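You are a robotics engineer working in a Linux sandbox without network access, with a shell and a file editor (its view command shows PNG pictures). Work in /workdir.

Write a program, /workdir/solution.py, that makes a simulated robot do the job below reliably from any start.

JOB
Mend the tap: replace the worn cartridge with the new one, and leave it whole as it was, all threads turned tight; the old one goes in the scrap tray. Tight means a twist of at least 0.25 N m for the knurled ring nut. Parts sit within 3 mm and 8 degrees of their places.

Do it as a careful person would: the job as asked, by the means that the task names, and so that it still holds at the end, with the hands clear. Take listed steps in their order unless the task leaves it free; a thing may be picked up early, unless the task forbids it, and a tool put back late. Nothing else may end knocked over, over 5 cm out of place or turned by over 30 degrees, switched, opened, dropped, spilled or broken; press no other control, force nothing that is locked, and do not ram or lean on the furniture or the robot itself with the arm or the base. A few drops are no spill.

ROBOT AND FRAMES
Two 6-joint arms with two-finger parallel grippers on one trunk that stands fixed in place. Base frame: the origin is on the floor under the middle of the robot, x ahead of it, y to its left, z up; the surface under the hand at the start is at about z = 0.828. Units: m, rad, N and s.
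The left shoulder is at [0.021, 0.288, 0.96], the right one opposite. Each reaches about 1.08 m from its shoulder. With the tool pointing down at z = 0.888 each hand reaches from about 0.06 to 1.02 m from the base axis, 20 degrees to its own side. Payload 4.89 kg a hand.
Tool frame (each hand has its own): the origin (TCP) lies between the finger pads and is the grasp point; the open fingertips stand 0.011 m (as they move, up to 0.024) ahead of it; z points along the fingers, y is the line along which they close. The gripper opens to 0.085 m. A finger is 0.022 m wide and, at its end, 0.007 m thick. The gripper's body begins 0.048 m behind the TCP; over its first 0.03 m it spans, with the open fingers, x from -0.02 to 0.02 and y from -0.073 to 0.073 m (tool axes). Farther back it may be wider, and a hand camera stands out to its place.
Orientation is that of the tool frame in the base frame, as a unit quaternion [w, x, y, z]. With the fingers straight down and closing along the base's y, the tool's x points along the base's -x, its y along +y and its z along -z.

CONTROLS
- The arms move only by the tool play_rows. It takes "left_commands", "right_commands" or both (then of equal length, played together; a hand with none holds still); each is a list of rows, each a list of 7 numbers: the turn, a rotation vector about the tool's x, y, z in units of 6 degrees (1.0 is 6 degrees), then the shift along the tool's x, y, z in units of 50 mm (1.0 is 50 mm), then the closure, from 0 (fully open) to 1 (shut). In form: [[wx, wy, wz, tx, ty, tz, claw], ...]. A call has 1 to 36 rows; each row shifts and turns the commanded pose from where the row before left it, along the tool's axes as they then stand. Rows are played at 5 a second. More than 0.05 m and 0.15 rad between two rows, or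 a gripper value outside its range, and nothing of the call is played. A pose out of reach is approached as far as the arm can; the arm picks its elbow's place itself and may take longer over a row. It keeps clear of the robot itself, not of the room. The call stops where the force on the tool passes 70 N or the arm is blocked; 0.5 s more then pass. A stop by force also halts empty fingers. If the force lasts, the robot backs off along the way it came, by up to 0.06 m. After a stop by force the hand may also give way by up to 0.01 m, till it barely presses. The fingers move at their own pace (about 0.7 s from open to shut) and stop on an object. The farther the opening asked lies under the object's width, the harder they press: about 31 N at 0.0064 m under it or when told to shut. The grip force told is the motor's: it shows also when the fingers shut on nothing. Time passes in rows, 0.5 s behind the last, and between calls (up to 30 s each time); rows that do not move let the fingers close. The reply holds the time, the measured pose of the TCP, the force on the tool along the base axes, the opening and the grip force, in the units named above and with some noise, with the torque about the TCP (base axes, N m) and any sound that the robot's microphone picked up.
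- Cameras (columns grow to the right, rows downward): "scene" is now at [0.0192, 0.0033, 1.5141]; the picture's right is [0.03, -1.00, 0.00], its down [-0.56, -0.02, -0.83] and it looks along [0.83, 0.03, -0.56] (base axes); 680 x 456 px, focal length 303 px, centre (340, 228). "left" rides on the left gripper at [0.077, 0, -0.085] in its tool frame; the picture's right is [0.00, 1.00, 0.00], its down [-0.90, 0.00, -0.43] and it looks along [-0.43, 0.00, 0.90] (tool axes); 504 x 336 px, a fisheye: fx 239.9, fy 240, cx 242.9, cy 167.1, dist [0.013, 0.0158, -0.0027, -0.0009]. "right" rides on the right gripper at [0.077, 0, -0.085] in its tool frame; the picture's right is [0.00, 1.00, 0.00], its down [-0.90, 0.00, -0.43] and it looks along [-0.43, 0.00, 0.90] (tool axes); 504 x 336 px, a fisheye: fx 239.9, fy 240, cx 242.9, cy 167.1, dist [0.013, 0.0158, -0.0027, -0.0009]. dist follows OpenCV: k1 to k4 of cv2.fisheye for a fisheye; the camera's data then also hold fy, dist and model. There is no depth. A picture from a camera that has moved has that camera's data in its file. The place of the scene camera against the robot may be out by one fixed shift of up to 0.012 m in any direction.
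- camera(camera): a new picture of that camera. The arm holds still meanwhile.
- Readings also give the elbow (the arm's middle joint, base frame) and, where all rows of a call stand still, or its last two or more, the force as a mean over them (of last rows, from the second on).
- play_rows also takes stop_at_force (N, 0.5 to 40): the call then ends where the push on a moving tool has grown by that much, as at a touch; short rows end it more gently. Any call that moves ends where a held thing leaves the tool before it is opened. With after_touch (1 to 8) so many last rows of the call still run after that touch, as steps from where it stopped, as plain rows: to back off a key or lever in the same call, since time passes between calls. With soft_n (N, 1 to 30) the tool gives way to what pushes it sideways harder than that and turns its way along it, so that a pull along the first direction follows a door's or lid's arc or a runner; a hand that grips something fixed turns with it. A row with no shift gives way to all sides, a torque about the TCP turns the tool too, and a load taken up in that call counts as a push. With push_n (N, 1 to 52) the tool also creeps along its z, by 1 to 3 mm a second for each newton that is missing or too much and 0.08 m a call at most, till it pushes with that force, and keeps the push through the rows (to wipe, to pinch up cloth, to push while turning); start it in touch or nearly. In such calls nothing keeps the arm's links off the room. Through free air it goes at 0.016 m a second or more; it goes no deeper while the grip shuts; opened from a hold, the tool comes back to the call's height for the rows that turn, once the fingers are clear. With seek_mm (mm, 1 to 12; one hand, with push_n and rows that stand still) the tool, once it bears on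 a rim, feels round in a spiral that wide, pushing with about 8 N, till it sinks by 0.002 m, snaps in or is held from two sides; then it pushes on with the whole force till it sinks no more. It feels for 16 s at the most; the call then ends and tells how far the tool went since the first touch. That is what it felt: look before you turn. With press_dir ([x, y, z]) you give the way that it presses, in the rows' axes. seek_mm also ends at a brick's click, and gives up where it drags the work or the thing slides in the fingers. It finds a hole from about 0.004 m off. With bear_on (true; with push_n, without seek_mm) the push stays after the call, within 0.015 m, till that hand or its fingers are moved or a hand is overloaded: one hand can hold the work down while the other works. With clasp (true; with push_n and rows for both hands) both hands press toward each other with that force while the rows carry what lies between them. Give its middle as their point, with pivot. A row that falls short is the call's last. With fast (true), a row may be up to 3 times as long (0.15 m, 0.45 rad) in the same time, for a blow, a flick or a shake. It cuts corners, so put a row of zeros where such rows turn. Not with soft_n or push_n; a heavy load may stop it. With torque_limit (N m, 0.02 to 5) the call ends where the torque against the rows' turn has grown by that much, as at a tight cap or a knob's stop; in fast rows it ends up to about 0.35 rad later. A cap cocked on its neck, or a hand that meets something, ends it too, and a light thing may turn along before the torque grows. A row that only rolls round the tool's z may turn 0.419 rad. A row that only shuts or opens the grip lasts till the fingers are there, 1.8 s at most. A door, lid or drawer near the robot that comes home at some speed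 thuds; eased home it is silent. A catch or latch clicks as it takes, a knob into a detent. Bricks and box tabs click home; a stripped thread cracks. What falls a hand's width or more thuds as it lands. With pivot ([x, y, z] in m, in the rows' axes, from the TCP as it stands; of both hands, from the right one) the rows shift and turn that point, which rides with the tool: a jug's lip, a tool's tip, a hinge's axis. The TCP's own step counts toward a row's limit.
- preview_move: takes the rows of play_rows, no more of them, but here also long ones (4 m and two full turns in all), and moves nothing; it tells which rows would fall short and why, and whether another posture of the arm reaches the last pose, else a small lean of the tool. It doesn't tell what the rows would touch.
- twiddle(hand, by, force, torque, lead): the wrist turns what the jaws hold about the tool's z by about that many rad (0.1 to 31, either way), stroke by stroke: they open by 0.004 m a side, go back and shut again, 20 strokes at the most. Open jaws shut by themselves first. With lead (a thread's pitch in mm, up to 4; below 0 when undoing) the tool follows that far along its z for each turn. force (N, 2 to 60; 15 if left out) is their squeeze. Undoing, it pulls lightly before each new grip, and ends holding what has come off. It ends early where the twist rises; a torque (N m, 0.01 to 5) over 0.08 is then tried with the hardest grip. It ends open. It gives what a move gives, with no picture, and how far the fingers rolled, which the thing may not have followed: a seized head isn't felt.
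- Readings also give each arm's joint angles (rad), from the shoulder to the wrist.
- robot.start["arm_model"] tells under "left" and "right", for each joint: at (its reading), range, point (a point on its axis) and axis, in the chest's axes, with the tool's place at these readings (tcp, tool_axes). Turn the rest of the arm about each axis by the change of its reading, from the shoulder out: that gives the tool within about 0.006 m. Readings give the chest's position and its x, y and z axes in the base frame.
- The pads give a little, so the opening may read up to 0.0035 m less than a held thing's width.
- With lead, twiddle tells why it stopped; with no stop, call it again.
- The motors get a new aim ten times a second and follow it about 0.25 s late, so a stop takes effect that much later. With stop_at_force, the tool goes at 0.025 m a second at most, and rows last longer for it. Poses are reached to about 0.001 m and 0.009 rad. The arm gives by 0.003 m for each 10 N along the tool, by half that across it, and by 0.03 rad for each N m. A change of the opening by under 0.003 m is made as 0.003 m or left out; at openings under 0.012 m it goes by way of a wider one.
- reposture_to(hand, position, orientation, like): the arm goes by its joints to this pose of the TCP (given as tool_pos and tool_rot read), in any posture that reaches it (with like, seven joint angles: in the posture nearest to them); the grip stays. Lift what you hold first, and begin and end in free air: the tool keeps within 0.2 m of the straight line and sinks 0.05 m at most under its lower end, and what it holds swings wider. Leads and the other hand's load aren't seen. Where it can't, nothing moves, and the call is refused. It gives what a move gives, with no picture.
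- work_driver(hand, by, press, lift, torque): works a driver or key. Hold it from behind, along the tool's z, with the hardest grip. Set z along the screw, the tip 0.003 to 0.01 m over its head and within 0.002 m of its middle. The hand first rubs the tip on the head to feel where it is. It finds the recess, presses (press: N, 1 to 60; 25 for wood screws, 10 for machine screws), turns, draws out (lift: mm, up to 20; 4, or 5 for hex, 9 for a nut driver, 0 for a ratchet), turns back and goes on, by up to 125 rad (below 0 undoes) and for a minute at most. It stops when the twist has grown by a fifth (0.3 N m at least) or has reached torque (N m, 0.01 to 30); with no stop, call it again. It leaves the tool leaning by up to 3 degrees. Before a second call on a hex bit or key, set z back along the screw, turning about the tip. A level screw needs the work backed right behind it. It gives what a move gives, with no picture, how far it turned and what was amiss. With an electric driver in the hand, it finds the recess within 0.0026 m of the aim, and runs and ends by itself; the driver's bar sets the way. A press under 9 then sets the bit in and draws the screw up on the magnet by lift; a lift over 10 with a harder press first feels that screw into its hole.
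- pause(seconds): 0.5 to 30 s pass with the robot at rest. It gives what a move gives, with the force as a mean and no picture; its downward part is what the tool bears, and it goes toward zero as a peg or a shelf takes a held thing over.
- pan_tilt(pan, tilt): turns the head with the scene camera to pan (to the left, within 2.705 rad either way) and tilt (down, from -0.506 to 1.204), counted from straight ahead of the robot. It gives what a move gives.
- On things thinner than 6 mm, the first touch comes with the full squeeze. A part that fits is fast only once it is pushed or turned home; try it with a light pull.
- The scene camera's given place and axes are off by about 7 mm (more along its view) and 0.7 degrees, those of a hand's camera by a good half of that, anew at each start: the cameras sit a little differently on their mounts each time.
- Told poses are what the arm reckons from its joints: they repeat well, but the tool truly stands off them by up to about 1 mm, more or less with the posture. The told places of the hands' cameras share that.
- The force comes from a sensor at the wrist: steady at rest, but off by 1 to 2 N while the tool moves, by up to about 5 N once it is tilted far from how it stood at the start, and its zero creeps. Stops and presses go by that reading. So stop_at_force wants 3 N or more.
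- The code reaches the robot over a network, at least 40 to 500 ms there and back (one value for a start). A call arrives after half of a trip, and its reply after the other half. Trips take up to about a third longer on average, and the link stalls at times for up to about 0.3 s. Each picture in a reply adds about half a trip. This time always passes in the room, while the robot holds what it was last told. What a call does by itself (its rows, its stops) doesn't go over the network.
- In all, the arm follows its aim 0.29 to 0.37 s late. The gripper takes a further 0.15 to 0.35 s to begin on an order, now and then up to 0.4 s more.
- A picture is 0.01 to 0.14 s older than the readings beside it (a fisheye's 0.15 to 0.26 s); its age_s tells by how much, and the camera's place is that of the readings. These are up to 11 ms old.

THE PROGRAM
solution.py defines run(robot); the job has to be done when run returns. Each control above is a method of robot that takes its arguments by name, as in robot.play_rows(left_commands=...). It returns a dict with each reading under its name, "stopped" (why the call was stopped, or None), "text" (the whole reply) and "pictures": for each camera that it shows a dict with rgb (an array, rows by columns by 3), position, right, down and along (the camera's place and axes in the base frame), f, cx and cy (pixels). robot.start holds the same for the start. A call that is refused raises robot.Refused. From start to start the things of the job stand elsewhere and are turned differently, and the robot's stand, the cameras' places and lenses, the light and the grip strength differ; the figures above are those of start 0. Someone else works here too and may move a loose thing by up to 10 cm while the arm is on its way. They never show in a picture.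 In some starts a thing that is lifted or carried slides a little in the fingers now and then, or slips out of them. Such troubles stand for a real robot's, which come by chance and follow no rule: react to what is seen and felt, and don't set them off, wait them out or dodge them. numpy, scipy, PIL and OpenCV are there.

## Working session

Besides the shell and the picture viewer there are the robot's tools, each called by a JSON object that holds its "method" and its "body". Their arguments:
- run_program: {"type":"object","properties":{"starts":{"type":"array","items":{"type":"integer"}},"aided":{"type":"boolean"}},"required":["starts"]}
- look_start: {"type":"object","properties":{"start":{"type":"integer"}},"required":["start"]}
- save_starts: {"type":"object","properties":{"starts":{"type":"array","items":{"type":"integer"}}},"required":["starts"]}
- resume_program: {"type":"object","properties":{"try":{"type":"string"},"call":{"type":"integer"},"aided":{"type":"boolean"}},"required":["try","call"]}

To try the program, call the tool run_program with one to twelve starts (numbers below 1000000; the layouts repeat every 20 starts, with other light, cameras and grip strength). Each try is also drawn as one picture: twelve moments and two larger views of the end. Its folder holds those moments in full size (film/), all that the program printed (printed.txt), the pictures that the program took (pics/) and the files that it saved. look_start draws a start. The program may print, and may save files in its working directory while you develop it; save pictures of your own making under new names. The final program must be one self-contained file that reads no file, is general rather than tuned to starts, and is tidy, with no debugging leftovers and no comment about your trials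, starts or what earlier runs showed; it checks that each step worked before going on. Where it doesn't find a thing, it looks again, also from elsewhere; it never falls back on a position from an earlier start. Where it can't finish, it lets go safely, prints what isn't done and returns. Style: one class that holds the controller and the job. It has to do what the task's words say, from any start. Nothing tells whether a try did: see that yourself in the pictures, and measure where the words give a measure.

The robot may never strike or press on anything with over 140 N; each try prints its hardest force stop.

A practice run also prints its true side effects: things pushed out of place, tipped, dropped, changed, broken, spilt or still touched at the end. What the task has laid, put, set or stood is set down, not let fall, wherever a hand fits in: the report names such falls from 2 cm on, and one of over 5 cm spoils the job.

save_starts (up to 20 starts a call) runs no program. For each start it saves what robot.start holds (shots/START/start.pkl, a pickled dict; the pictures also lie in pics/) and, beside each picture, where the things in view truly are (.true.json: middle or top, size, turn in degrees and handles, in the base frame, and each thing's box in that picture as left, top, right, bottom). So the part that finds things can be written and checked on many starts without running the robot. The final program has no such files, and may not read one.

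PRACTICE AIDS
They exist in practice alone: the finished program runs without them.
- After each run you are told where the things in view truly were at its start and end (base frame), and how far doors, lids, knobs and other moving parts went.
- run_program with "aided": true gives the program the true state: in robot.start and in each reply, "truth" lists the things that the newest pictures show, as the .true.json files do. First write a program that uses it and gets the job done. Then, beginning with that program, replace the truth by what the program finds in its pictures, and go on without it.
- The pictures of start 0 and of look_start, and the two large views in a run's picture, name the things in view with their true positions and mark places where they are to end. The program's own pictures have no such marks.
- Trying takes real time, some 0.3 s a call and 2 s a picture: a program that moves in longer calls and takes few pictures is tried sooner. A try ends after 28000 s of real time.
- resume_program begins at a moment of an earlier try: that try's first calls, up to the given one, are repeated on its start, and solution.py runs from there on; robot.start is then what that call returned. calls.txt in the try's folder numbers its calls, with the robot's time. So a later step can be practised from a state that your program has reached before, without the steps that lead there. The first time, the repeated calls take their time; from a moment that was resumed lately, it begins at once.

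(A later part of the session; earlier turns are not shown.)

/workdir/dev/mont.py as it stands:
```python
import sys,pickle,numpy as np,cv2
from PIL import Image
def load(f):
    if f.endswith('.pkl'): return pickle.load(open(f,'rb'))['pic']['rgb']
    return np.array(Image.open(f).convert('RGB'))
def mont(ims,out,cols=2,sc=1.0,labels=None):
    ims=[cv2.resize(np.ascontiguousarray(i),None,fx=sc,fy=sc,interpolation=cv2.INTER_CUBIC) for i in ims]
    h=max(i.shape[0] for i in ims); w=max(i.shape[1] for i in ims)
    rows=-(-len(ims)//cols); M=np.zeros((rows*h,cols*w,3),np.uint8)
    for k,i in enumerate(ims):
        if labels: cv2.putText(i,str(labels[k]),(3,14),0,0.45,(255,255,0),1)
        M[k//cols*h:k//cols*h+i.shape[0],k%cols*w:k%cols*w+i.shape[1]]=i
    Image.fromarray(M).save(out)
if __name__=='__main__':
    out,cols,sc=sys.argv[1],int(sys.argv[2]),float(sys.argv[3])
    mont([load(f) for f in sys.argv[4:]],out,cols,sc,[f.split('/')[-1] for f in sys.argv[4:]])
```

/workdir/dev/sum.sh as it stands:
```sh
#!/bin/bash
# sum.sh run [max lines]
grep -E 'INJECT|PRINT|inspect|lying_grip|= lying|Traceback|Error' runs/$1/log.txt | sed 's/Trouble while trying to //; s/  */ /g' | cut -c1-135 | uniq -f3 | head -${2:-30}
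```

```bash
cd /workdir && python dev/events.py runs/032_start49 | head -40; sed -n 140,185p runs/032_start49/log.txt | cut -c1-220; ls runs/032_start49/*.pkl | sed -n 30,60p | xargs -n1 basename | tr '\n' ' '; cat dev/lib2.py dev/i1.py dev/wrap.py
```

```text
== runs/032_start49
  t 332-334 worn cartridge [0.553, 0.031, 0.975, -120.0, 0] -> [0.553, 0.031, 0.969, -131.0, 2] | in R [ 3.2  0.9 29.3] -162 -> [ 9.6  1.8 54.3] -173 w 0.012
  t 339-340 worn cartridge [0.553, 0.032, 0.998, -131.0, 2] -> [0.558, 0.012, 0.984, -145.0, 60] | in R [ 9.2  2.5 54. ] -173 -> [-17.9  26.4  72.7] 175 w 0.0
  t 1620-1622 worn cartridge [0.558, 0.012, 0.984, -145.0, 60] -> [0.557, 0.012, 0.984, -148.0, 61] | in R [63.  98.2 52.9] -139 -> [ 31.   98.6 -52.9] -142 w 0.0848
  t 2036-2038 worn cartridge [0.557, 0.012, 0.984, -148.0, 61] -> [0.553, 0.013, 0.983, -162.0, 66] | in R [42.7 21.2 56.8] -23 -> [21.9 16.7 -8. ] -37 w 0.0848
  t 2504-2505 worn cartridge [0.553, 0.013, 0.983, -162.0, 66] -> [0.556, 0.013, 0.982, -152.0, 74] | in R [51.3 28.7 55.1] -36 -> [ 32.8  31.3 -10.1] -25 w 0.0848
  t 2650-2651 worn cartridge [0.556, 0.013, 0.982, -152.0, 74] -> [0.556, 0.013, 0.982, -154.0, 76] | in R [ 66.5 -43.1  52.3] -84 -> [ 45.8 -43.8 -14.6] -86 w 0.0853
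  t 3372-3373 worn cartridge [0.556, 0.013, 0.982, -154.0, 76] -> [0.557, 0.016, 0.977, -172.0, 99] | in R [44.8 15.5 59.6] -25 -> [29.1 13.8 -3.6] -42 w 0.0848
   115:pop 156:pop
179 t360     . r 3 at [ 535.7  -52.3 1052.3] F [ 0.1  0.4 -0.3] Tz -0.03 w84.8  
180 t364     . r 12 at [ 587.   -50.4 1051.6] F [ 1.   0.3 -0.5] Tz 0.0 w84.8  
181 t365     . r 2 at [586.3 -50.1 987.1] F [ 1.4  0.4 -0.7] Tz 0.02 w84.8  
183 t366    = inspect right worn cartridge at [551.8 -27.9 853. ] q0.20 err [ -81.4   72.3 -115. ] yaw 38.8 tilt 109.7/60 cpu14
185 t382    . r 2 at [ 586.4  -50.2 1052.4] F [ 1.2  0.1 -0.9] Tz 0.0 w84.8  
186 t386    . r 19 at [ 554.2 -190.1 1090.7] F [ 0.6  0.1 -0.6] Tz -0.01 w84.8  
190 t392     . r 11 at [ 480.7  237.  1052.4] F [-0.3 -0.1 -0.1] Tz 0.03 w84.8  
191 t395     . r 3 at [479.8 237.3 943.3] F [ 0.2 -0.2  0.3] Tz 0.02 w84.8  
194 t397     . r 3 at [ 480.5  237.8 1052.3] F [-0.2  0.1  0. ] Tz 0.01 w84.8  
195 t402     . r 16 at [ 478.5  185.8 1051.4] F [-0.5  0.3  0.1] Tz -0.02 w84.8  
196 t403     . r 3 at [478.7 185.8 944.2] F [-0.1  0.3  0.6] Tz -0.02 w84.8  
199 t406     . r 3 at [ 478.6  185.  1051.9] F [ 0.   0.7 -0.3] Tz -0.03 w84.8  
200 t410     . r 15 at [ 523.4  209.1 1052.3] F [ 0.3  0.4 -0.5] Tz -0.01 w84.8  
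201 t412     . r 3 at [522.4 210.  944.2] F [ 0.8  0.1 -0.7] Tz -0.04 w84.8  
203 t413    = inspect right worn cartridge at [494.  210.7 848. ] q0.11 err [ -80.   269.7 -131.7] yaw 17.1 tilt 107.7/60 cpu17
205 t433     . r 3 at [ 522.9  209.3 1051.5] F [ 0.6 -0.1 -0.7] Tz -0.01 w84.8  
206 t439     . r 27 at [ 597.8  -68.5 1052.3] F [-0.7  0.  -0.2] Tz 0.03 w84.8  
207 t440     . r 3 at [597.6 -69.3 943.7] F [-1.1 -0.3  0.5] Tz 0.05 w84.8  
210 t443     . r 3 at [ 597.6  -69.6 1051.7] F [-0.7 -0.5 -0.3] Tz 0.06 w84.8  
211 t446     . r 12 at [ 605.7 -110.5 1052.1] F [ 0.   0.7 -0.1] Tz -0.03 w84.8  
212 t448     . r 3 at [ 606.8 -109.9  943.5] F [0.  0.6 0. ] Tz 0.01 w84.8  
215 t450     . r 3 at [ 606.5 -110.  1051.5] F [-0.1  0.2 -0.3] Tz -0.01 w84.8  
216 t454     . r 15 at [ 651.5  -86.8 1052.8] F [ 0.7  0.2 -0.3] Tz -0.01 w84.8  
217 t455     . r 3 at [651.4 -86.8 943.9] F [0.6 0.2 0.1] Tz -0.02 w84.8  
219 t456    = inspect right worn cartridge at [622.  -85.3 848. ] q0.10 err [  19.4  -95.5 -137.6] yaw 58.3 tilt 112.6/60 cpu17
221 t476     . r 3 at [ 651.4  -86.9 1051.4] F [ 0.7  0.1 -1.1] Tz -0.01 w84.8  
222 t482     . r 30 at [ 633.  -386.3 1052.5] F [ 0.   0.3 -0.5] Tz 0.02 w84.8  
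223 t484     . r 3 at [ 632.  -387.5  943.8] F [-0.1 -0.3  0.3] Tz 0.03 w84.8  
226 t486     . r 3 at [ 631.6 -387.4 1052.1] F [-0.4 -0.4 -0.1] Tz 0.03 w84.8  
227 t490     . r 16 at [ 630.6 -437.7 1051.8] F [-0.3  0.1  0.3] Tz -0.02 w84.8  
228 t492     . r 3 at [ 630.1 -437.9  943.8] F [0.  0.1 0.1] Tz -0.01 w84.8  
231 t494     . r 3 at [ 630.1 -438.9 1052.4] F [-0.3  0.1  0.2] Tz -0.01 w84.8  
232 t501     . r 30 at [ 675.5 -414.4 1050.9] F [ 0.6  0.4 -0.6] Tz -0.01 w84.8  
233 t502     . r 3 at [ 676.  -414.5  944.5] F [ 0.9  0.3 -0.4] Tz 0.01 w84.8  
235 t504    = inspect right worn cartridge at [ 646.  -413.3  848. ] q0.10 err [ 109.5 -393.8 -133.8] yaw 36.0 tilt 112.7/60 cpu17
237 t522    . r 3 at [ 676.  -414.6 1051.9] F [ 0.8  0.  -0.9] Tz -0.03 w84.8  
238 t528    . r 23 at [ 550.7   32.7 1139.5] F [ 0.2 -0.3 -0.4] Tz -0.01 w84.8  
242 t532     . r 8 at [ 486.   315.3 1052.2] F [-0.6 -0.8  0.5] Tz 0.07 w84.8  
243 t534     . r 3 at [485.5 314.2 943. ] F [-0.6 -0.3  0.1] Tz 0.04 w84.8  
246 t536     . r 3 at [ 485.   314.6 1052.2] F [-0.6 -0.3  0.4] Tz 0.06 w84.8  
247 t540     . r 12 at [ 494.3  273.3 1052.2] F [-0.3  0.7 -0.2] Tz -0.02 w84.8  
248 t541     . r 3 at [493.6 273.6 943.4] F [-0.1  0.1  0.1] Tz 0.0 w84.8  
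251 t544     . r 3 at [ 493.5  273.8 1051.1] F [ 0.   0.5 -0.7] Tz -0.03 w84.8  
252 t547     . r 12 at [ 533.3  281.  1052. ] F [ 0.1  0.4 -0.3] Tz -0.01 w84.8  
253 t548     . r 3 at [535.  282.5 944. ] F [ 0.7  0.6 -0.7] Tz 0.03 w84.8  
255 t549    = inspect right worn cartridge at [510.  298.7 848. ] q0.13 err [  12.2  299.5 -133.4] yaw 3.2 tilt 108.5/60 cpu15
p1034.pkl p1039.pkl p1044.pkl p1049.pkl p1054.pkl p1059.pkl p1064.pkl p1069.pkl p1074.pkl p1079.pkl p108.pkl p1084.pkl p1089.pkl p1092.pkl p1095.pkl p1100.pkl p1105.pkl p1110.pkl p1115.pkl p1120.pkl p1125.pkl p1130.pkl p1136.pkl p1141.pkl p1146.pkl p1152.pkl p1157.pkl p1162.pkl p1167.pkl p1172.pkl p1177.pkl import sys,glob,pickle,time,json,copy
sys.path.insert(0,'/workdir/dev')
for _f in sorted(glob.glob('/workdir/src/*.py')): exec(compile(open(_f).read(),_f,'exec'))
from mont import mont
_src=open('/workdir/dev/lib.py').read().split('\n'); exec('\n'.join(_src[4:]))
cv2.setNumThreads(1)
def load(run,n):
    """job (state as at the picture), hand, view"""
    d=pickle.load(open(f'/workdir/runs/{run}/p{n:03d}.pkl','rb')); p=d['pic']; r=d['read']; st=d['state']
    j=TapRepair.__new__(TapRepair); j.readings=r; j.first_views=[]; j.sounds=[]
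    for k,v in st.items():
        if k!='hands': setattr(j,k,v)
    j.left=SimpleNamespace(**st['hands']['left']); j.right=SimpleNamespace(**st['hands']['right'])
    h=min((j.left,j.right),key=lambda h:np.linalg.norm(np.array(r[h.side+'_tool_pos'])-p['position']))
    v=make_view(p,np.eye(4) if h.mount is None or p.get('dist') is None else h.mount,[(gripper(j.width(h)),j.tool(h))]); v.rgb=p['rgb']
    v.truth={t['name']:t for t in d['truth'] or [] if 'tilt' in t}
    return j,h,v
def pics(run): return [int(f[-7:-4]) for f in sorted(glob.glob(f'/workdir/runs/{run}/p[0-9]*.pkl'))]
exec(open('/workdir/dev/lib2.py').read())
import re
_TN={'lever':'tap lever','dome':'cover dome','nut':'knurled ring nut','new cartridge':'new cartridge','worn cartridge':'worn cartridge'}
_OFF={'lever':(-.0325,.0175),'dome':(0,.0155),'nut':(0,.008),'new cartridge':(-.0015,.036),'worn cartridge':(-.0015,.036)}
pat=sys.argv[1]
for run in sys.argv[2:]:
    run=run.replace('runs/',''); P=pics(run); prev=0
    for l in open(f'/workdir/runs/{run}/log.txt'):
        m=re.match(r'\s*(\d+) t.*= inspect (left|right) (.*) at \[(.*?)\] q(-?[\d.]+)',l)
        if not m: continue
        n=int(m[1]); name=m[3]; point=np.array(m[4].split(),float)*MM
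        ns=[p for p in P if max(prev,n-14)<p<=n][-3:]; prev=n
        if not re.search(pat,name): continue
        L=[load(run,k) for k in ns]; L=[x for x in L if x[0].width(x[1])>.08 and x[1].side==m[2] and x[0].tool(x[1])[2,2]>-.97]
        if len(L)<2: continue
        j,h,_=L[-1]; vs=[x[2] for x in L]; truth=vs[-1].truth.get(_TN[name]); q=list(vs)
        j.travel=j.set_opening=lambda *a:None; j.choose=lambda *a:(1 if q else None); j.look=lambda h:q.pop(0)
        t=time.time(); s,w=j.inspect(h,name,point)
        c=carry(w,np.array([_OFF[name][0],0,_OFF[name][1]])); e=np.linalg.norm(c-truth['centre'])/MM if truth else -1
        print(run,n,name,'tap' if point[2]>.92 else '   ','old',m[5],'new %.2f'%s,'TRUE ' if 0<=e<8 else 'false','e%.0f tilt %.0f/%s'%(e,np.degrees(tilt_of(w)),truth and truth['tilt']),len(vs),'%.0fs'%(time.time()-t),flush=True)


# ==== dev wrapper (never in the final file)
import json, pickle, time as _time, traceback, functools
cv2.setNumThreads(1)
np.set_printoptions(precision=1, suppress=True, linewidth=200)
_log = open('log.txt', 'w'); _tr = open('truth.jsonl', 'w')
_S = SimpleNamespace(job=None, known={}, t=0, n=0, depth=0, pic=0)
_TN={'tap':'spare mixer tap','lever':'tap lever','dome':'cover dome','nut':'knurled ring nut','new cartridge':'new cartridge','worn cartridge':'worn cartridge','parts tray':'tap parts tray','scrap tray':'scrap tray'}
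_OFF={'tap':(-.031,.0675),'lever':(-.0325,.0175),'dome':(0,.0155),'nut':(0,.008),'new cartridge':(-.0015,.036),'worn cartridge':(-.0015,.036),'parts tray':(0,.0065),'scrap tray':(0,.015)}
def LOG(*a): print('%3d t%3.0f' % (_S.n, _S.t), ' ' * _S.depth, *a, file=_log, flush=True)
def _err(name, where):
    t = _S.known.get(_TN[name])
    if not t: return ''
    c = carry(where, np.array([_OFF[name][0], 0, _OFF[name][1]]))
    return 'err %s yaw %.1f tilt %.1f/%d' % ((c - t['centre']) / MM, np.degrees(wrap(yaw_of(where) - np.radians(t['yaw'] + 90))), np.degrees(np.arccos(np.clip(where[2, 2], -1, 1))), t['tilt'])
class _Proxy:
    def __init__(s, r): s.r = r; s.start = r.start; s.Refused = r.Refused; s.note(r.start)
    def note(s, o):
        _S.t = o.get('time_s', _S.t)
        th = {t['name']: t for t in o.get('truth') or [] if 'tilt' in t}; _S.known.update(th)
        print(json.dumps(dict(n=_S.n, t=o.get('time_s'), L=o.get('left_tool_pos'), Lq=o.get('left_tool_rot'), Lw=o.get('left_gripper_width'), R=o.get('right_tool_pos'), Rq=o.get('right_tool_rot'), Rw=o.get('right_gripper_width'), heard=o.get('heard'), stopped=o.get('stopped'), things={n: t['centre'] + [t['yaw'], t['tilt']] for n, t in th.items()})), file=_tr, flush=True)
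    def __getattr__(s, name):
        def call(**kw):
            o = getattr(s.r, name)(**kw); _S.n += 1; s.note(o)
            if name == 'camera':
                j = _S.job; _S.pic += 1
                pickle.dump(dict(pic=o['pictures'][kw['camera']], truth=list(_S.known.values()), read={k: v for k, v in j.readings.items() if k != 'pictures'}, state=_state(j)), open('p%03d.pkl' % _S.n, 'wb'))
            elif name == 'play_rows':
                h = 'left' if 'left_commands' in kw else 'right'; opt = {k: v for k, v in kw.items() if 'commands' not in k}
                rows = np.array(kw[h + '_commands'])
                if opt or o['stopped'] or o.get('heard') or np.any(rows[:, :6]):
                    LOG('.', h[0], len(rows), *['%s=%s' % (k[:6], v) for k, v in opt.items()], 'at', np.array(o[h + '_tool_pos']) / MM, 'F', np.array(o[h + '_contact_force']), 'Tz', o[h + '_ft_torque'][2], 'w%.1f' % (o[h + '_gripper_width'] / MM), (o['stopped'] or '').split('): ')[-1][:34], o.get('heard') or '')
            return o
        return call
def _state(j):
    return dict(places=dict(j.places), stack=list(j.stack), strayed=set(j.strayed), engaged=j.engaged, setbacks=j.setbacks, hands={h.side: {k: v for k, v in vars(h).items() if k != 'views'} for h in (j.left, j.right)})
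def _trace(name, after=None):
    f = getattr(TapRepair, name)
    def g(self, *a, **kw):
        args = [x if isinstance(x, str) else x.side for x in a if isinstance(x, str) or hasattr(x, 'side')]
        if not after: LOG('>', name, *args)
        _S.depth += 1; t = _time.process_time()
        try: r = f(self, *a, **kw)
        except RuntimeError as e:
            if not hasattr(e, 'told'): e.told = 1; LOG('!!', e)
            raise
        finally: _S.depth -= 1
        if after: LOG('=', name, *args, after(self, r, *a), 'cpu%.0f' % (_time.process_time() - t))
        return r
    setattr(TapRepair, name, g)
_search = search
def search(*a, **kw):
    r = _search(*a, **kw); _S.q = r[0]; return r
for _n in ('survey', 'find', 'scan', 'pick_up', 'put_down', 'unscrew', 'offer', 'scrap', 'check_scrap', 'screw_on', 'press_on', 'lying_grip', 'stand_up', 'note_slip'):
    if hasattr(TapRepair, _n): _trace(_n)
_trace('measure', lambda s, r, v, n, *a: '%s q%.2f %s' % (r, _S.q, _err(n, s.places[n])))
_trace('spot', lambda s, r, v, n, *a: '%s q%.2f %s' % (r, _S.q, (s.places[n][:3, 3] / MM, _err(n, s.places[n])) if r else ''))
_mg = TapRepair.measure_grip
def _mg2(s, h, v):
    _S.prior = _err(h.holds, s.tool(h) @ h.grip); _mg(s, h, v)
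TapRepair.measure_grip = _mg2
_trace('measure_grip', lambda s, r, h, v: '%s q%.2f grip %s %s %s PRIOR %s' % (h.holds, match(v, [(SHAPES[h.holds], s.tool(h) @ h.grip)])[0], h.grip[:3, 3] / MM, np.degrees(h.grip[:2, 2]), _err(h.holds, s.tool(h) @ h.grip), _S.prior[4:]))
_trace('calibrate', lambda s, r, h, t: '%s %s %s' % (h.mount[:3, 3] / MM, rotation_vector(h.mount) / MM, _err('tap', s.places['tap'])))
_trace('twist', lambda s, r, h: '%.2f nut yaw %s' % (r, _S.known.get(_TN['nut'], {}).get('yaw')))
_trace('gap', lambda s, r, h: '%.1f' % (r / MM))
_trace('inspect', lambda s, r, h, n, w: 'at %s q%.2f %s' % (w / MM, r[0], _err(n, r[1]) if r[1] is not None else ''))
_match = match
def match(*a, **kw):
    r = _match(*a, **kw); _S.m = r[0]; return r
_fit = fit
def fit(views, groups, *a, **kw):
    _fit(views, groups, *a, **kw); _S.g = groups[0]
_trace('confirm', lambda s, r, h, n: 'q%.2f dz %.1f %s' % (_S.m, (_S.g.pose[2, 3] - s.seat(n)[2, 3]) / MM, _err(n, _S.g.pose)))
_print = print
_said = []
def print(*a, **kw):
    if 'file' in kw: return _print(*a, **kw)
    LOG('PRINT', *a); _said.append(' '.join(map(str, a)))
def run(robot):
    _S.job = TapRepair(_Proxy(robot))
    try: MAIN(_S.job)
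    except Exception:
        LOG(traceback.format_exc()); _print(traceback.format_exc()[-900:])
    _print('t', _S.t, 'calls', _S.n, 'cpu %.0f' % _time.process_time(), 'troubles', len(_said) - 1, _said[-1][:100] if _said else '')
def MAIN(job): job.run()
```

```bash
cd /workdir && sed -n 145,178p runs/032_start49/log.txt | cut -c1-200; cat dev/mont.py; sed -n 1,40p dev/lib.py; grep -n "inspect right worn cartridge at \[55[0-9.]* *3" runs/032_start49/log.txt | cut -c1-170
```

```text
186 t386    . r 19 at [ 554.2 -190.1 1090.7] F [ 0.6  0.1 -0.6] Tz -0.01 w84.8  
190 t392     . r 11 at [ 480.7  237.  1052.4] F [-0.3 -0.1 -0.1] Tz 0.03 w84.8  
191 t395     . r 3 at [479.8 237.3 943.3] F [ 0.2 -0.2  0.3] Tz 0.02 w84.8  
194 t397     . r 3 at [ 480.5  237.8 1052.3] F [-0.2  0.1  0. ] Tz 0.01 w84.8  
195 t402     . r 16 at [ 478.5  185.8 1051.4] F [-0.5  0.3  0.1] Tz -0.02 w84.8  
196 t403     . r 3 at [478.7 185.8 944.2] F [-0.1  0.3  0.6] Tz -0.02 w84.8  
199 t406     . r 3 at [ 478.6  185.  1051.9] F [ 0.   0.7 -0.3] Tz -0.03 w84.8  
200 t410     . r 15 at [ 523.4  209.1 1052.3] F [ 0.3  0.4 -0.5] Tz -0.01 w84.8  
201 t412     . r 3 at [522.4 210.  944.2] F [ 0.8  0.1 -0.7] Tz -0.04 w84.8  
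203 t413    = inspect right worn cartridge at [494.  210.7 848. ] q0.11 err [ -80.   269.7 -131.7] yaw 17.1 tilt 107.7/60 cpu17
205 t433     . r 3 at [ 522.9  209.3 1051.5] F [ 0.6 -0.1 -0.7] Tz -0.01 w84.8  
206 t439     . r 27 at [ 597.8  -68.5 1052.3] F [-0.7  0.  -0.2] Tz 0.03 w84.8  
207 t440     . r 3 at [597.6 -69.3 943.7] F [-1.1 -0.3  0.5] Tz 0.05 w84.8  
210 t443     . r 3 at [ 597.6  -69.6 1051.7] F [-0.7 -0.5 -0.3] Tz 0.06 w84.8  
211 t446     . r 12 at [ 605.7 -110.5 1052.1] F [ 0.   0.7 -0.1] Tz -0.03 w84.8  
212 t448     . r 3 at [ 606.8 -109.9  943.5] F [0.  0.6 0. ] Tz 0.01 w84.8  
215 t450     . r 3 at [ 606.5 -110.  1051.5] F [-0.1  0.2 -0.3] Tz -0.01 w84.8  
216 t454     . r 15 at [ 651.5  -86.8 1052.8] F [ 0.7  0.2 -0.3] Tz -0.01 w84.8  
217 t455     . r 3 at [651.4 -86.8 943.9] F [0.6 0.2 0.1] Tz -0.02 w84.8  
219 t456    = inspect right worn cartridge at [622.  -85.3 848. ] q0.10 err [  19.4  -95.5 -137.6] yaw 58.3 tilt 112.6/60 cpu17
221 t476     . r 3 at [ 651.4  -86.9 1051.4] F [ 0.7  0.1 -1.1] Tz -0.01 w84.8  
222 t482     . r 30 at [ 633.  -386.3 1052.5] F [ 0.   0.3 -0.5] Tz 0.02 w84.8  
223 t484     . r 3 at [ 632.  -387.5  943.8] F [-0.1 -0.3  0.3] Tz 0.03 w84.8  
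226 t486     . r 3 at [ 631.6 -387.4 1052.1] F [-0.4 -0.4 -0.1] Tz 0.03 w84.8  
227 t490     . r 16 at [ 630.6 -437.7 1051.8] F [-0.3  0.1  0.3] Tz -0.02 w84.8  
228 t492     . r 3 at [ 630.1 -437.9  943.8] F [0.  0.1 0.1] Tz -0.01 w84.8  
231 t494     . r 3 at [ 630.1 -438.9 1052.4] F [-0.3  0.1  0.2] Tz -0.01 w84.8  
232 t501     . r 30 at [ 675.5 -414.4 1050.9] F [ 0.6  0.4 -0.6] Tz -0.01 w84.8  
233 t502     . r 3 at [ 676.  -414.5  944.5] F [ 0.9  0.3 -0.4] Tz 0.01 w84.8  
235 t504    = inspect right worn cartridge at [ 646.  -413.3  848. ] q0.10 err [ 109.5 -393.8 -133.8] yaw 36.0 tilt 112.7/60 cpu17
237 t522    . r 3 at [ 676.  -414.6 1051.9] F [ 0.8  0.  -0.9] Tz -0.03 w84.8  
238 t528    . r 23 at [ 550.7   32.7 1139.5] F [ 0.2 -0.3 -0.4] Tz -0.01 w84.8  
242 t532     . r 8 at [ 486.   315.3 1052.2] F [-0.6 -0.8  0.5] Tz 0.07 w84.8  
243 t534     . r 3 at [485.5 314.2 943. ] F [-0.6 -0.3  0.1] Tz 0.04 w84.8  
import sys,pickle,numpy as np,cv2
from PIL import Image
def load(f):
    if f.endswith('.pkl'): return pickle.load(open(f,'rb'))['pic']['rgb']
    return np.array(Image.open(f).convert('RGB'))
def mont(ims,out,cols=2,sc=1.0,labels=None):
    ims=[cv2.resize(np.ascontiguousarray(i),None,fx=sc,fy=sc,interpolation=cv2.INTER_CUBIC) for i in ims]
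    h=max(i.shape[0] for i in ims); w=max(i.shape[1] for i in ims)
    rows=-(-len(ims)//cols); M=np.zeros((rows*h,cols*w,3),np.uint8)
    for k,i in enumerate(ims):
        if labels: cv2.putText(i,str(labels[k]),(3,14),0,0.45,(255,255,0),1)
        M[k//cols*h:k//cols*h+i.shape[0],k%cols*w:k%cols*w+i.shape[1]]=i
    Image.fromarray(M).save(out)
if __name__=='__main__':
    out,cols,sc=sys.argv[1],int(sys.argv[2]),float(sys.argv[3])
    mont([load(f) for f in sys.argv[4:]],out,cols,sc,[f.split('/')[-1] for f in sys.argv[4:]])
import sys,glob,pickle,time,json
sys.path.insert(0,'/workdir/dev')
for _f in sorted(glob.glob('/workdir/src/[123]*.py')): exec(compile(open(_f).read(),_f,'exec'))
from mont import mont
np.set_printoptions(precision=2,suppress=True,linewidth=200)
def q2pose(p,q):
    T=pose(p); T[:3,:3]=Rotation.from_quat([q[1],q[2],q[3],q[0]]).as_matrix(); return T
def loadv(run,name,mount=None,hand=None):
    d=pickle.load(open(f'{run}/{name}.pkl','rb')); p=d['pic']; r=d['read']
    if hand is None: hand=min(('left','right'),key=lambda h:np.linalg.norm(np.array(r[h+'_tool_pos'])-p['position']))
    T=q2pose(r[hand+'_tool_pos'],r[hand+'_tool_rot']); w=r[hand+'_gripper_width']
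    v=make_view(p,np.eye(4) if mount is None else mount,[(gripper(w),T)]); v.rgb=p['rgb']; v.tool=T; v.name=name
    v.truth={t['name']:t for t in d['truth'] or [] if 'tilt' in t}; return v
TN={'tap':'spare mixer tap','lever':'tap lever','dome':'cover dome','nut':'knurled ring nut','new cartridge':'new cartridge','worn cartridge':'worn cartridge','parts tray':'tap parts tray','scrap tray':'scrap tray'}
OFF={'tap':(-.031,.0675),'lever':(-.0325,.0175),'dome':(0,.0155),'nut':(0,.008),'new cartridge':(-.0015,.036),'worn cartridge':(-.0015,.036),'parts tray':(0,.0065),'scrap tray':(0,.015)}
def tpose(truth,n):
    t=truth[TN[n]]; return upright(t['centre'],np.radians(t['yaw']+90))@pose((-OFF[n][0],0,-OFF[n][1]))
def G(bodies,T,free): return SimpleNamespace(bodies=bodies,pose=T,freedom=np.diag(free) if np.ndim(free)==1 else free)
def B(n,z=0): return (SHAPES[n],pose((0,0,z)))
def draw(v,bodies,sc=2.5,size=None,spacing=3):
    im=cv2.resize(v.rgb,None,fx=sc,fy=sc,interpolation=cv2.INTER_CUBIC); P=outline(v,bodies,spacing)[0]
    if len(P)==0: return im if size is None else im[:int(size*sc),:int(size*sc)]
    uv=(project(v,P)+.5)*sc-.5
    for u in uv: cv2.circle(im,(int(u[0]*8),int(u[1]*8)),7,(0,255,0),-1,cv2.LINE_AA,3)
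    if size:
        s=int(size*sc); c=(uv.min(0)+uv.max(0))/2; x0=int(np.clip(c[0]-s/2,0,im.shape[1]-s)); y0=int(np.clip(c[1]-s/2,0,im.shape[0]-s)); im=im[y0:y0+s,x0:x0+s]
    return im
RUNS=sorted(glob.glob('/workdir/runs/013_*'))+['/workdir/runs/009_start0']
PLANAR=[.02,.02,.001,0,0,.2]
275:414 t930    = inspect right worn cartridge at [553.3  30.7 965.6] q0.15 err [-0.8  0.5  1.9] yaw 72.6 tilt 25.4/60 cpu2
424:666 t1529    = inspect right worn cartridge at [553.3  30.7 965.6] q0.16 err [-3.7 -4.4 -4.1] yaw 89.1 tilt 32.2/60 cpu2
556:891 t2073    = inspect right worn cartridge at [553.3  30.7 965.6] q0.09 err [ -3.1   5.2 -10.4] yaw 85.6 tilt 24.8/66 cpu2
675:1095 t2542    = inspect right worn cartridge at [553.3  30.7 965.6] q0.11 err [-5.5 -0.6 -8.3] yaw 103.8 tilt 21.0/74 cpu2
790:1293 t3008    = inspect right worn cartridge at [553.3  30.7 965.6] q0.10 err [  1.4   2.  -15.1] yaw 66.7 tilt 20.3/76 cpu2
892:1470 t3414    = inspect right worn cartridge at [553.3  30.7 965.6] q0.07 err [-3.  16.1  4.6] yaw -68.0 tilt 22.9/99 cpu2
1011:1674 t3887    = inspect right worn cartridge at [553.3  30.7 965.6] q0.09 err [  5.8  10.2 -15.8] yaw -100.0 tilt 18.7/99 cpu2
1123:1867 t4345    = inspect right worn cartridge at [553.3  30.7 965.6] q0.08 err [-3.6 16.9  3.2] yaw 141.2 tilt 18.8/99 cpu2
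```

```bash
cd /workdir && grep -n -B22 -A4 "^163 .*PRINT" runs/032_start49/log.txt | cut -c1-200; grep -A12 "^163 .*PRINT" runs/032_start49/log.txt | cut -c1-160; python dev/mont.py /workdir/view/a.png 3 1.0 runs/032_start49/p{404,409,414,172,177,183}.pkl 2>&1 | tail -1; ls runs/032_start49/p1[5-9][0-9].pkl runs/032_start49/p4[01][0-9].pkl
```

```text
103-139 t291   . l 2 at [ 564.6  313.1 1017.9] F [-0.5 -1.1 -0.7] Tz 0.0 w49.6  
104-141 t292   = measure_grip left nut q0.64 grip [-0.4 -0.1 22. ] [0.  0.1] err [-0.1  0.9  0.9] yaw -107.3 tilt 0.2/0 PRIOR [-0.1  0.9  0.3] yaw -107.3 tilt 0.2/0 cpu0
105-141 t292   = measure parts tray True q0.80 err [ 0.3 -0.2  0.5] yaw 0.1 tilt 0.0/0 cpu0
106-142 t294   . l 4 at [563.3 312.  956.3] F [ 0.1 -0.9 -0.4] Tz 0.01 w49.6  
107-143 t297   . l 7 at [563.8 312.  881.6] F [-0.5 -0.8 -1. ] Tz 0.01 w49.6  
108-144 t300   . l 18 stop_a=3.5 at [563.8 312.9 854.8] F [ 0.  -1.  -0.2] Tz 0.02 w49.6 the force on the tool changed by a 
109-146 t303   . l 4 at [563.4 312.9 895. ] F [-0.2 -0.9 -0.8] Tz 0.0 w65.6  
110-147 t304   . l 1 at [563.5 311.9 925.2] F [-0.4 -0.9 -0.8] Tz 0.01 w65.6  
111-149 t305   = measure nut True q0.82 err [0.1 0.7 0. ] yaw -107.6 tilt 0.0/0 cpu0
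112-150 t308  . l 2 stop_a=18 at [563.5 311.6 980. ] F [-0.9 -1.  -0.6] Tz 0.01 w65.6  
113-150 t308  > pick_up right worn cartridge
114-152 t313   . l 2 stop_a=18 at [ 562.9  311.5 1035. ] F [ 0.  -0.4 -0.8] Tz 0.0 w65.6  
115-153 t314   . l 4 at [ 562.8  311.6 1168. ] F [ 0.  -1.3 -0.9] Tz 0.01 w65.6  
116-154 t317   . l 11 at [ 331.4  659.9 1269. ] F [ 0.1 -1.2 -0.7] Tz 0.0 w65.6  
117-155 t322   . r 19 at [ 549.8   26.3 1051.1] F [-0.2  0.1  0. ] Tz 0.0 w38.8  
118-157 t324   = measure tap True q0.69 err [-0.   0.9  0.5] yaw 0.7 tilt 0.0/0 cpu0
119-158 t326   . r 1 at [ 550.4   27.2 1039.6] F [-0.4  0.   0.5] Tz -0.01 w38.8  
120-159 t328   . r 2 stop_a=8 at [550.6  27.3 992.9] F [0.1 0.  0.3] Tz 0.0 w38.8  
121-161 t332   . r 4 stop_a=20 at [ 550.5   27.6 1004.2] F [-0.5  0.3 -1.4] Tz 0.0 w22.8  
122-162 t334   . r 1 stop_a=10 at [ 550.8   27.  1024. ] F [ 1.   0.  -0.2] Tz -0.04 w12.0 the held thing left the tool; the  
123-162 t334   > note_slip right
124-163 t336    !! the worn cartridge slid in the fingers
125:163 t336  PRINT Trouble while trying to put the worn cartridge in the scrap tray: the worn cartridge slid in the fingers
126-164 t338  . r 1 stop_a=18 at [ 551.1   27.2 1041.9] F [-0.4  0.  -0.9] Tz -0.03 w12.0  
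127-164 t338  > put_down right
128-165 t339   . r 1 at [ 551.2   27.2 1052.6] F [-0.4 -0.1 -1.2] Tz -0.01 w12.0  
129-166 t340   . r 12 at [ 550.3  -27.9 1052.2] F [-0.6  0.3 -0.1] Tz -0.03 w0.0 the held thing left the tool; the  
163 t336  PRINT Trouble while trying to put the worn cartridge in the scrap tray: the worn cartridge slid in the fingers
164 t338  . r 1 stop_a=18 at [ 551.1   27.2 1041.9] F [-0.4  0.  -0.9] Tz -0.03 w12.0  
164 t338  > put_down right
165 t339   . r 1 at [ 551.2   27.2 1052.6] F [-0.4 -0.1 -1.2] Tz -0.01 w12.0  
166 t340   . r 12 at [ 550.3  -27.9 1052.2] F [-0.6  0.3 -0.1] Tz -0.03 w0.0 the held thing left the tool; the  
166 t340   > note_slip right
167 t343    !! the worn cartridge slipped out of the fingers
167 t343  PRINT Trouble while trying to put the worn cartridge in the scrap tray: the worn cartridge slipped out of the fingers
168 t344  > pick_up right worn cartridge
168 t344   > find right worn cartridge
170 t349     . r 13 at [ 525.2   24.9 1051.7] F [-0.4 -0.8  0.1] Tz 0.05 w84.8  
171 t350     . r 1 at [ 525.2   24.9 1044.2] F [-0.3 -0.3  0.6] Tz 0.02 w84.8  
174 t352     . r 1 at [ 525.2   25.1 1051.8] F [-0.1  0.  -0.4] Tz 0.01 w84.8  
FileNotFoundError: [Errno 2] No such file or directory: 'runs/032_start49/p404.pkl'
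runs/032_start49/p157.pkl
runs/032_start49/p173.pkl
runs/032_start49/p178.pkl
runs/032_start49/p183.pkl
runs/032_start49/p188.pkl
runs/032_start49/p193.pkl
runs/032_start49/p198.pkl
runs/032_start49/p403.pkl
runs/032_start49/p408.pkl
runs/032_start49/p411.pkl
runs/032_start49/p414.pkl
runs/032_start49/p419.pkl
```

```bash
cd /workdir && python dev/mont.py /workdir/view/a.png 3 1.0 runs/032_start49/p{173,178,183,408,411,414}.pkl
```

```text
(no output)
```

View /workdir/view/a.png

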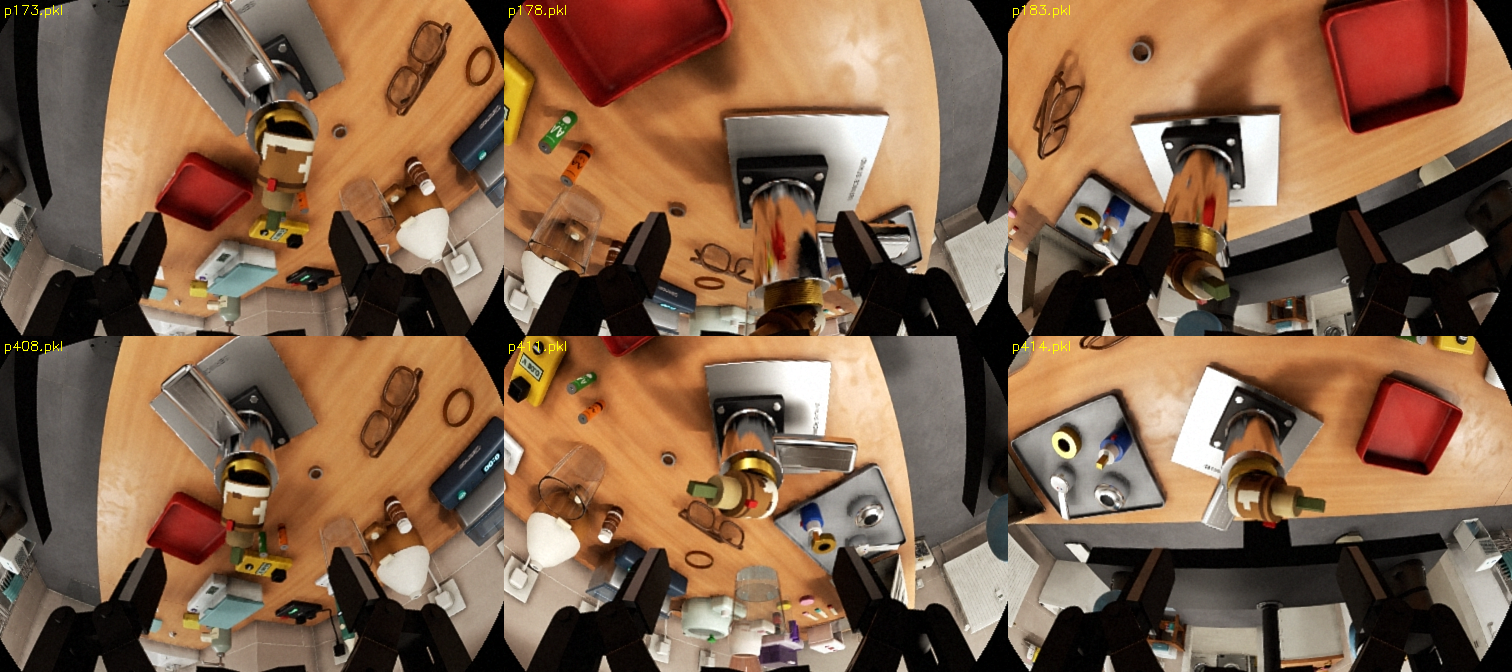

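```bash
cd /workdir && cat dev/i4.py dev/ed.py; cat dev/catch.py dev/inject.py dev/p1.py | head -120; for k in 42 44 46 47; do echo == $k; dev/sum.sh 032_start$k | cut -c1-170; done
```

```text
exec(open('/workdir/dev/lib2.py').read())
import re
for run in ['027_start12','027_start32','028_start5','028_start7','028_start9']:
    P=pics(run)
    for l in open(f'/workdir/runs/{run}/log.txt'):
        m=re.match(r'\s*(\d+) t.*= inspect (left|right) (.*) at \[(.*?)\] q(-?[\d.]+)',l)
        if not m: continue
        n=int(m[1]); there=m[3]; point=np.array(m[4].split(),float)*MM
        if point[2]<.92: continue
        out=[]
        for name,stack in {'dome':[('lever',['worn cartridge','nut','dome'])],'nut':[('dome',['worn cartridge','nut'])],'worn cartridge':[('nut',['worn cartridge'])]}[there]:
            L=[load(run,k) for k in P if n-9<k<=n]; j,h,_=L[-1]; q=[x[2] for x in L]; j.stack=stack
            j.travel=j.set_opening=lambda *a:None; j.choose=lambda *a:(1 if q else None); j.look=lambda h:q.pop(0)
            s,w=j.inspect(h,name,middle_of(name,j.seat(name))); out.append('%s %.2f dz %.1f tilt %.0f'%(name,s,(w[2,3]-j.seat(name)[2,3])/MM,np.degrees(tilt_of(w))))
        print(run,n,there,m[5],'| absent:',*out,flush=True)
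def sub(path, old, new):
    s=open(path).read(); assert s.count(old)==1, (path, s.count(old), old[:60]); open(path,'w').write(s.replace(old,new))
def between(path, a, b, new):
    s=open(path).read(); i=s.index(a); j=s.index(b,i); open(path,'w').write(s[:i]+new+s[j:])
G,S,V,J,W='src/10_geometry.py','src/20_shapes.py','src/30_vision.py','src/50_job.py','dev/wrap.py'

# ==== dev: let the part fall during its lift and shut the fingers on what is left
_C = SimpleNamespace(todo={}, rng=None)
_go = TapRepair.go
def _go2(self, hand, target, *a, **kw):
    name = hand.holds
    if name in _C.todo and kw.get('stop_at_force') == 10:
        rise = _C.todo.pop(name); hand.holds = None
        self.set_opening(hand, hand.width + 0.012)
        self.move(hand, shifted(self.tool(hand), rise * UP))
        self.set_opening(hand, 0); LOG('INJECT', name, rise, 'w', self.width(hand))
        hand.holds = name
        target = shifted(self.tool(hand), 0.022 * UP)
    return _go(self, hand, target, *a, **kw)
TapRepair.go = _go2
def MAIN(job):
    k = int(abs(job.robot.start['left_tool_pos'][0]) * 1e4)
    _C.todo = {'dome': 0.022, 'nut': [0.006, 0.018, 0.022][k % 3]}
    job.attempt('survey', job.survey)
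    for hand, name in ((job.left, 'lever'), (job.left, 'dome'), (job.left, 'nut'), (job.right, 'worn cartridge')):
        if not job.attempt('off ' + name, lambda: job.put_away(hand, name)): return
    job.withdraw(job.left); job.withdraw(job.right); print('DONE')

# ==== dev: drop injector
_INJ = SimpleNamespace(rng=None, plan={}, carries={}, held=None, calls=0)
def _plan(job, parts, tilts):
    _INJ.rng = rng = np.random.default_rng(int(abs(job.robot.start['left_tool_pos'][0]) * 1e4 + abs(job.robot.start['right_tool_pos'][1]) * 1e8) + SEED)
    for name in parts:
        _INJ.plan[name] = dict(carry=int(rng.integers(1, 3)) if 'cart' not in name else 1, call=int(rng.integers(1, 5)), tilt=float(rng.choice(tilts)) * rng.choice([-1, 1]), axis=int(rng.random() < .75))
    LOG('PLAN', _INJ.plan)
_lift = TapRepair.lift
def _lift2(self, hand, name, *a):
    _INJ.carries[name] = _INJ.carries.get(name, 0) + 1; _INJ.calls = 0
    return _lift(self, hand, name, *a)
TapRepair.lift = _lift2
_play = TapRepair.play
def _play2(self, hand, rows, **options):
    p = _INJ.plan.get(hand.holds)
    if p and p['carry'] == _INJ.carries.get(hand.holds) and np.any(rows) and not options:
        _INJ.calls += 1
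        if _INJ.calls >= p['call']:
            del _INJ.plan[hand.holds]; name = hand.holds
            k = int(_INJ.rng.integers(1, len(rows) + 1)); _play(self, hand, rows[:k])
            high = self.tool(hand)[2, 3] > BENCH + 0.2 or (self.tool(hand)[2, 3] > BENCH + 0.1 and distance(self.tool(hand), self.places['tap']) > .15)
            n = int(abs(p['tilt']) / 0.14) if high else 0; row = np.zeros(6); row[p['axis']] = 0.14 * np.sign(p['tilt'])
            if n and distance(self.tool(hand), self.places['tap']) < .15: _play(self, hand, [np.r_[0, 0, 0, 0, 0, -.02]])
            if n: _play(self, hand, [row] * n)
            hand.holds = None; hand.opening = hand.width + 0.02; _play(self, hand, np.zeros((1, 6)))
            if n: _play(self, hand, [-row] * n)
            LOG('INJECT', name, 'tilt', n * 8, 'at', self.tool(hand)[:3, 3] / MM)
            hand.holds = name; hand.opening = 0
            return _play(self, hand, np.zeros((1, 6)))
    return _play(self, hand, rows, **options)
TapRepair.play = _play2
SEED = 1
def MAIN(job):
    _plan(job, list(PARTS), [0, 0, 0.5, 1.0])
    job.run()
== 42
168 t356 PRINT put the worn cartridge in the scrap tray: the worn cartridge slipped out of the fingers
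179 t373 = inspect right worn cartridge at [691.1 35.4 965.6] q0.51 err [ 4.2 -0.4 -0.3] yaw -171.8 tilt 3.6/4 cpu2
350 t727 PRINT The tap is mended.
== 44
137 t281 PRINT take off the ring nut: the nut slipped out of the fingers
149 t299 = inspect left nut at [585.6 85. 961. ] q0.60 err [ 0.4 -0. -0.2] yaw 10.3 tilt 15.9/16 cpu1
353 t684 PRINT The tap is mended.
== 46
229 t440 PRINT screw the ring nut tight: the nut slipped out of the fingers
245 t464 = inspect left nut at [543.2 295.5 847. ] q0.82 err [-0.3 -0. -0.5] yaw -173.2 tilt 0.4/0 cpu6
366 t719 PRINT The tap is mended.
== 47
226 t432 PRINT screw the ring nut tight: the left hand fell short of its aim
243 t459 = inspect left nut at [565. 259. 847.] q0.82 err [ 0.2 -0.9 -0.5] yaw -161.3 tilt 0.6/0 cpu10
362 t712 PRINT The tap is mended.
```

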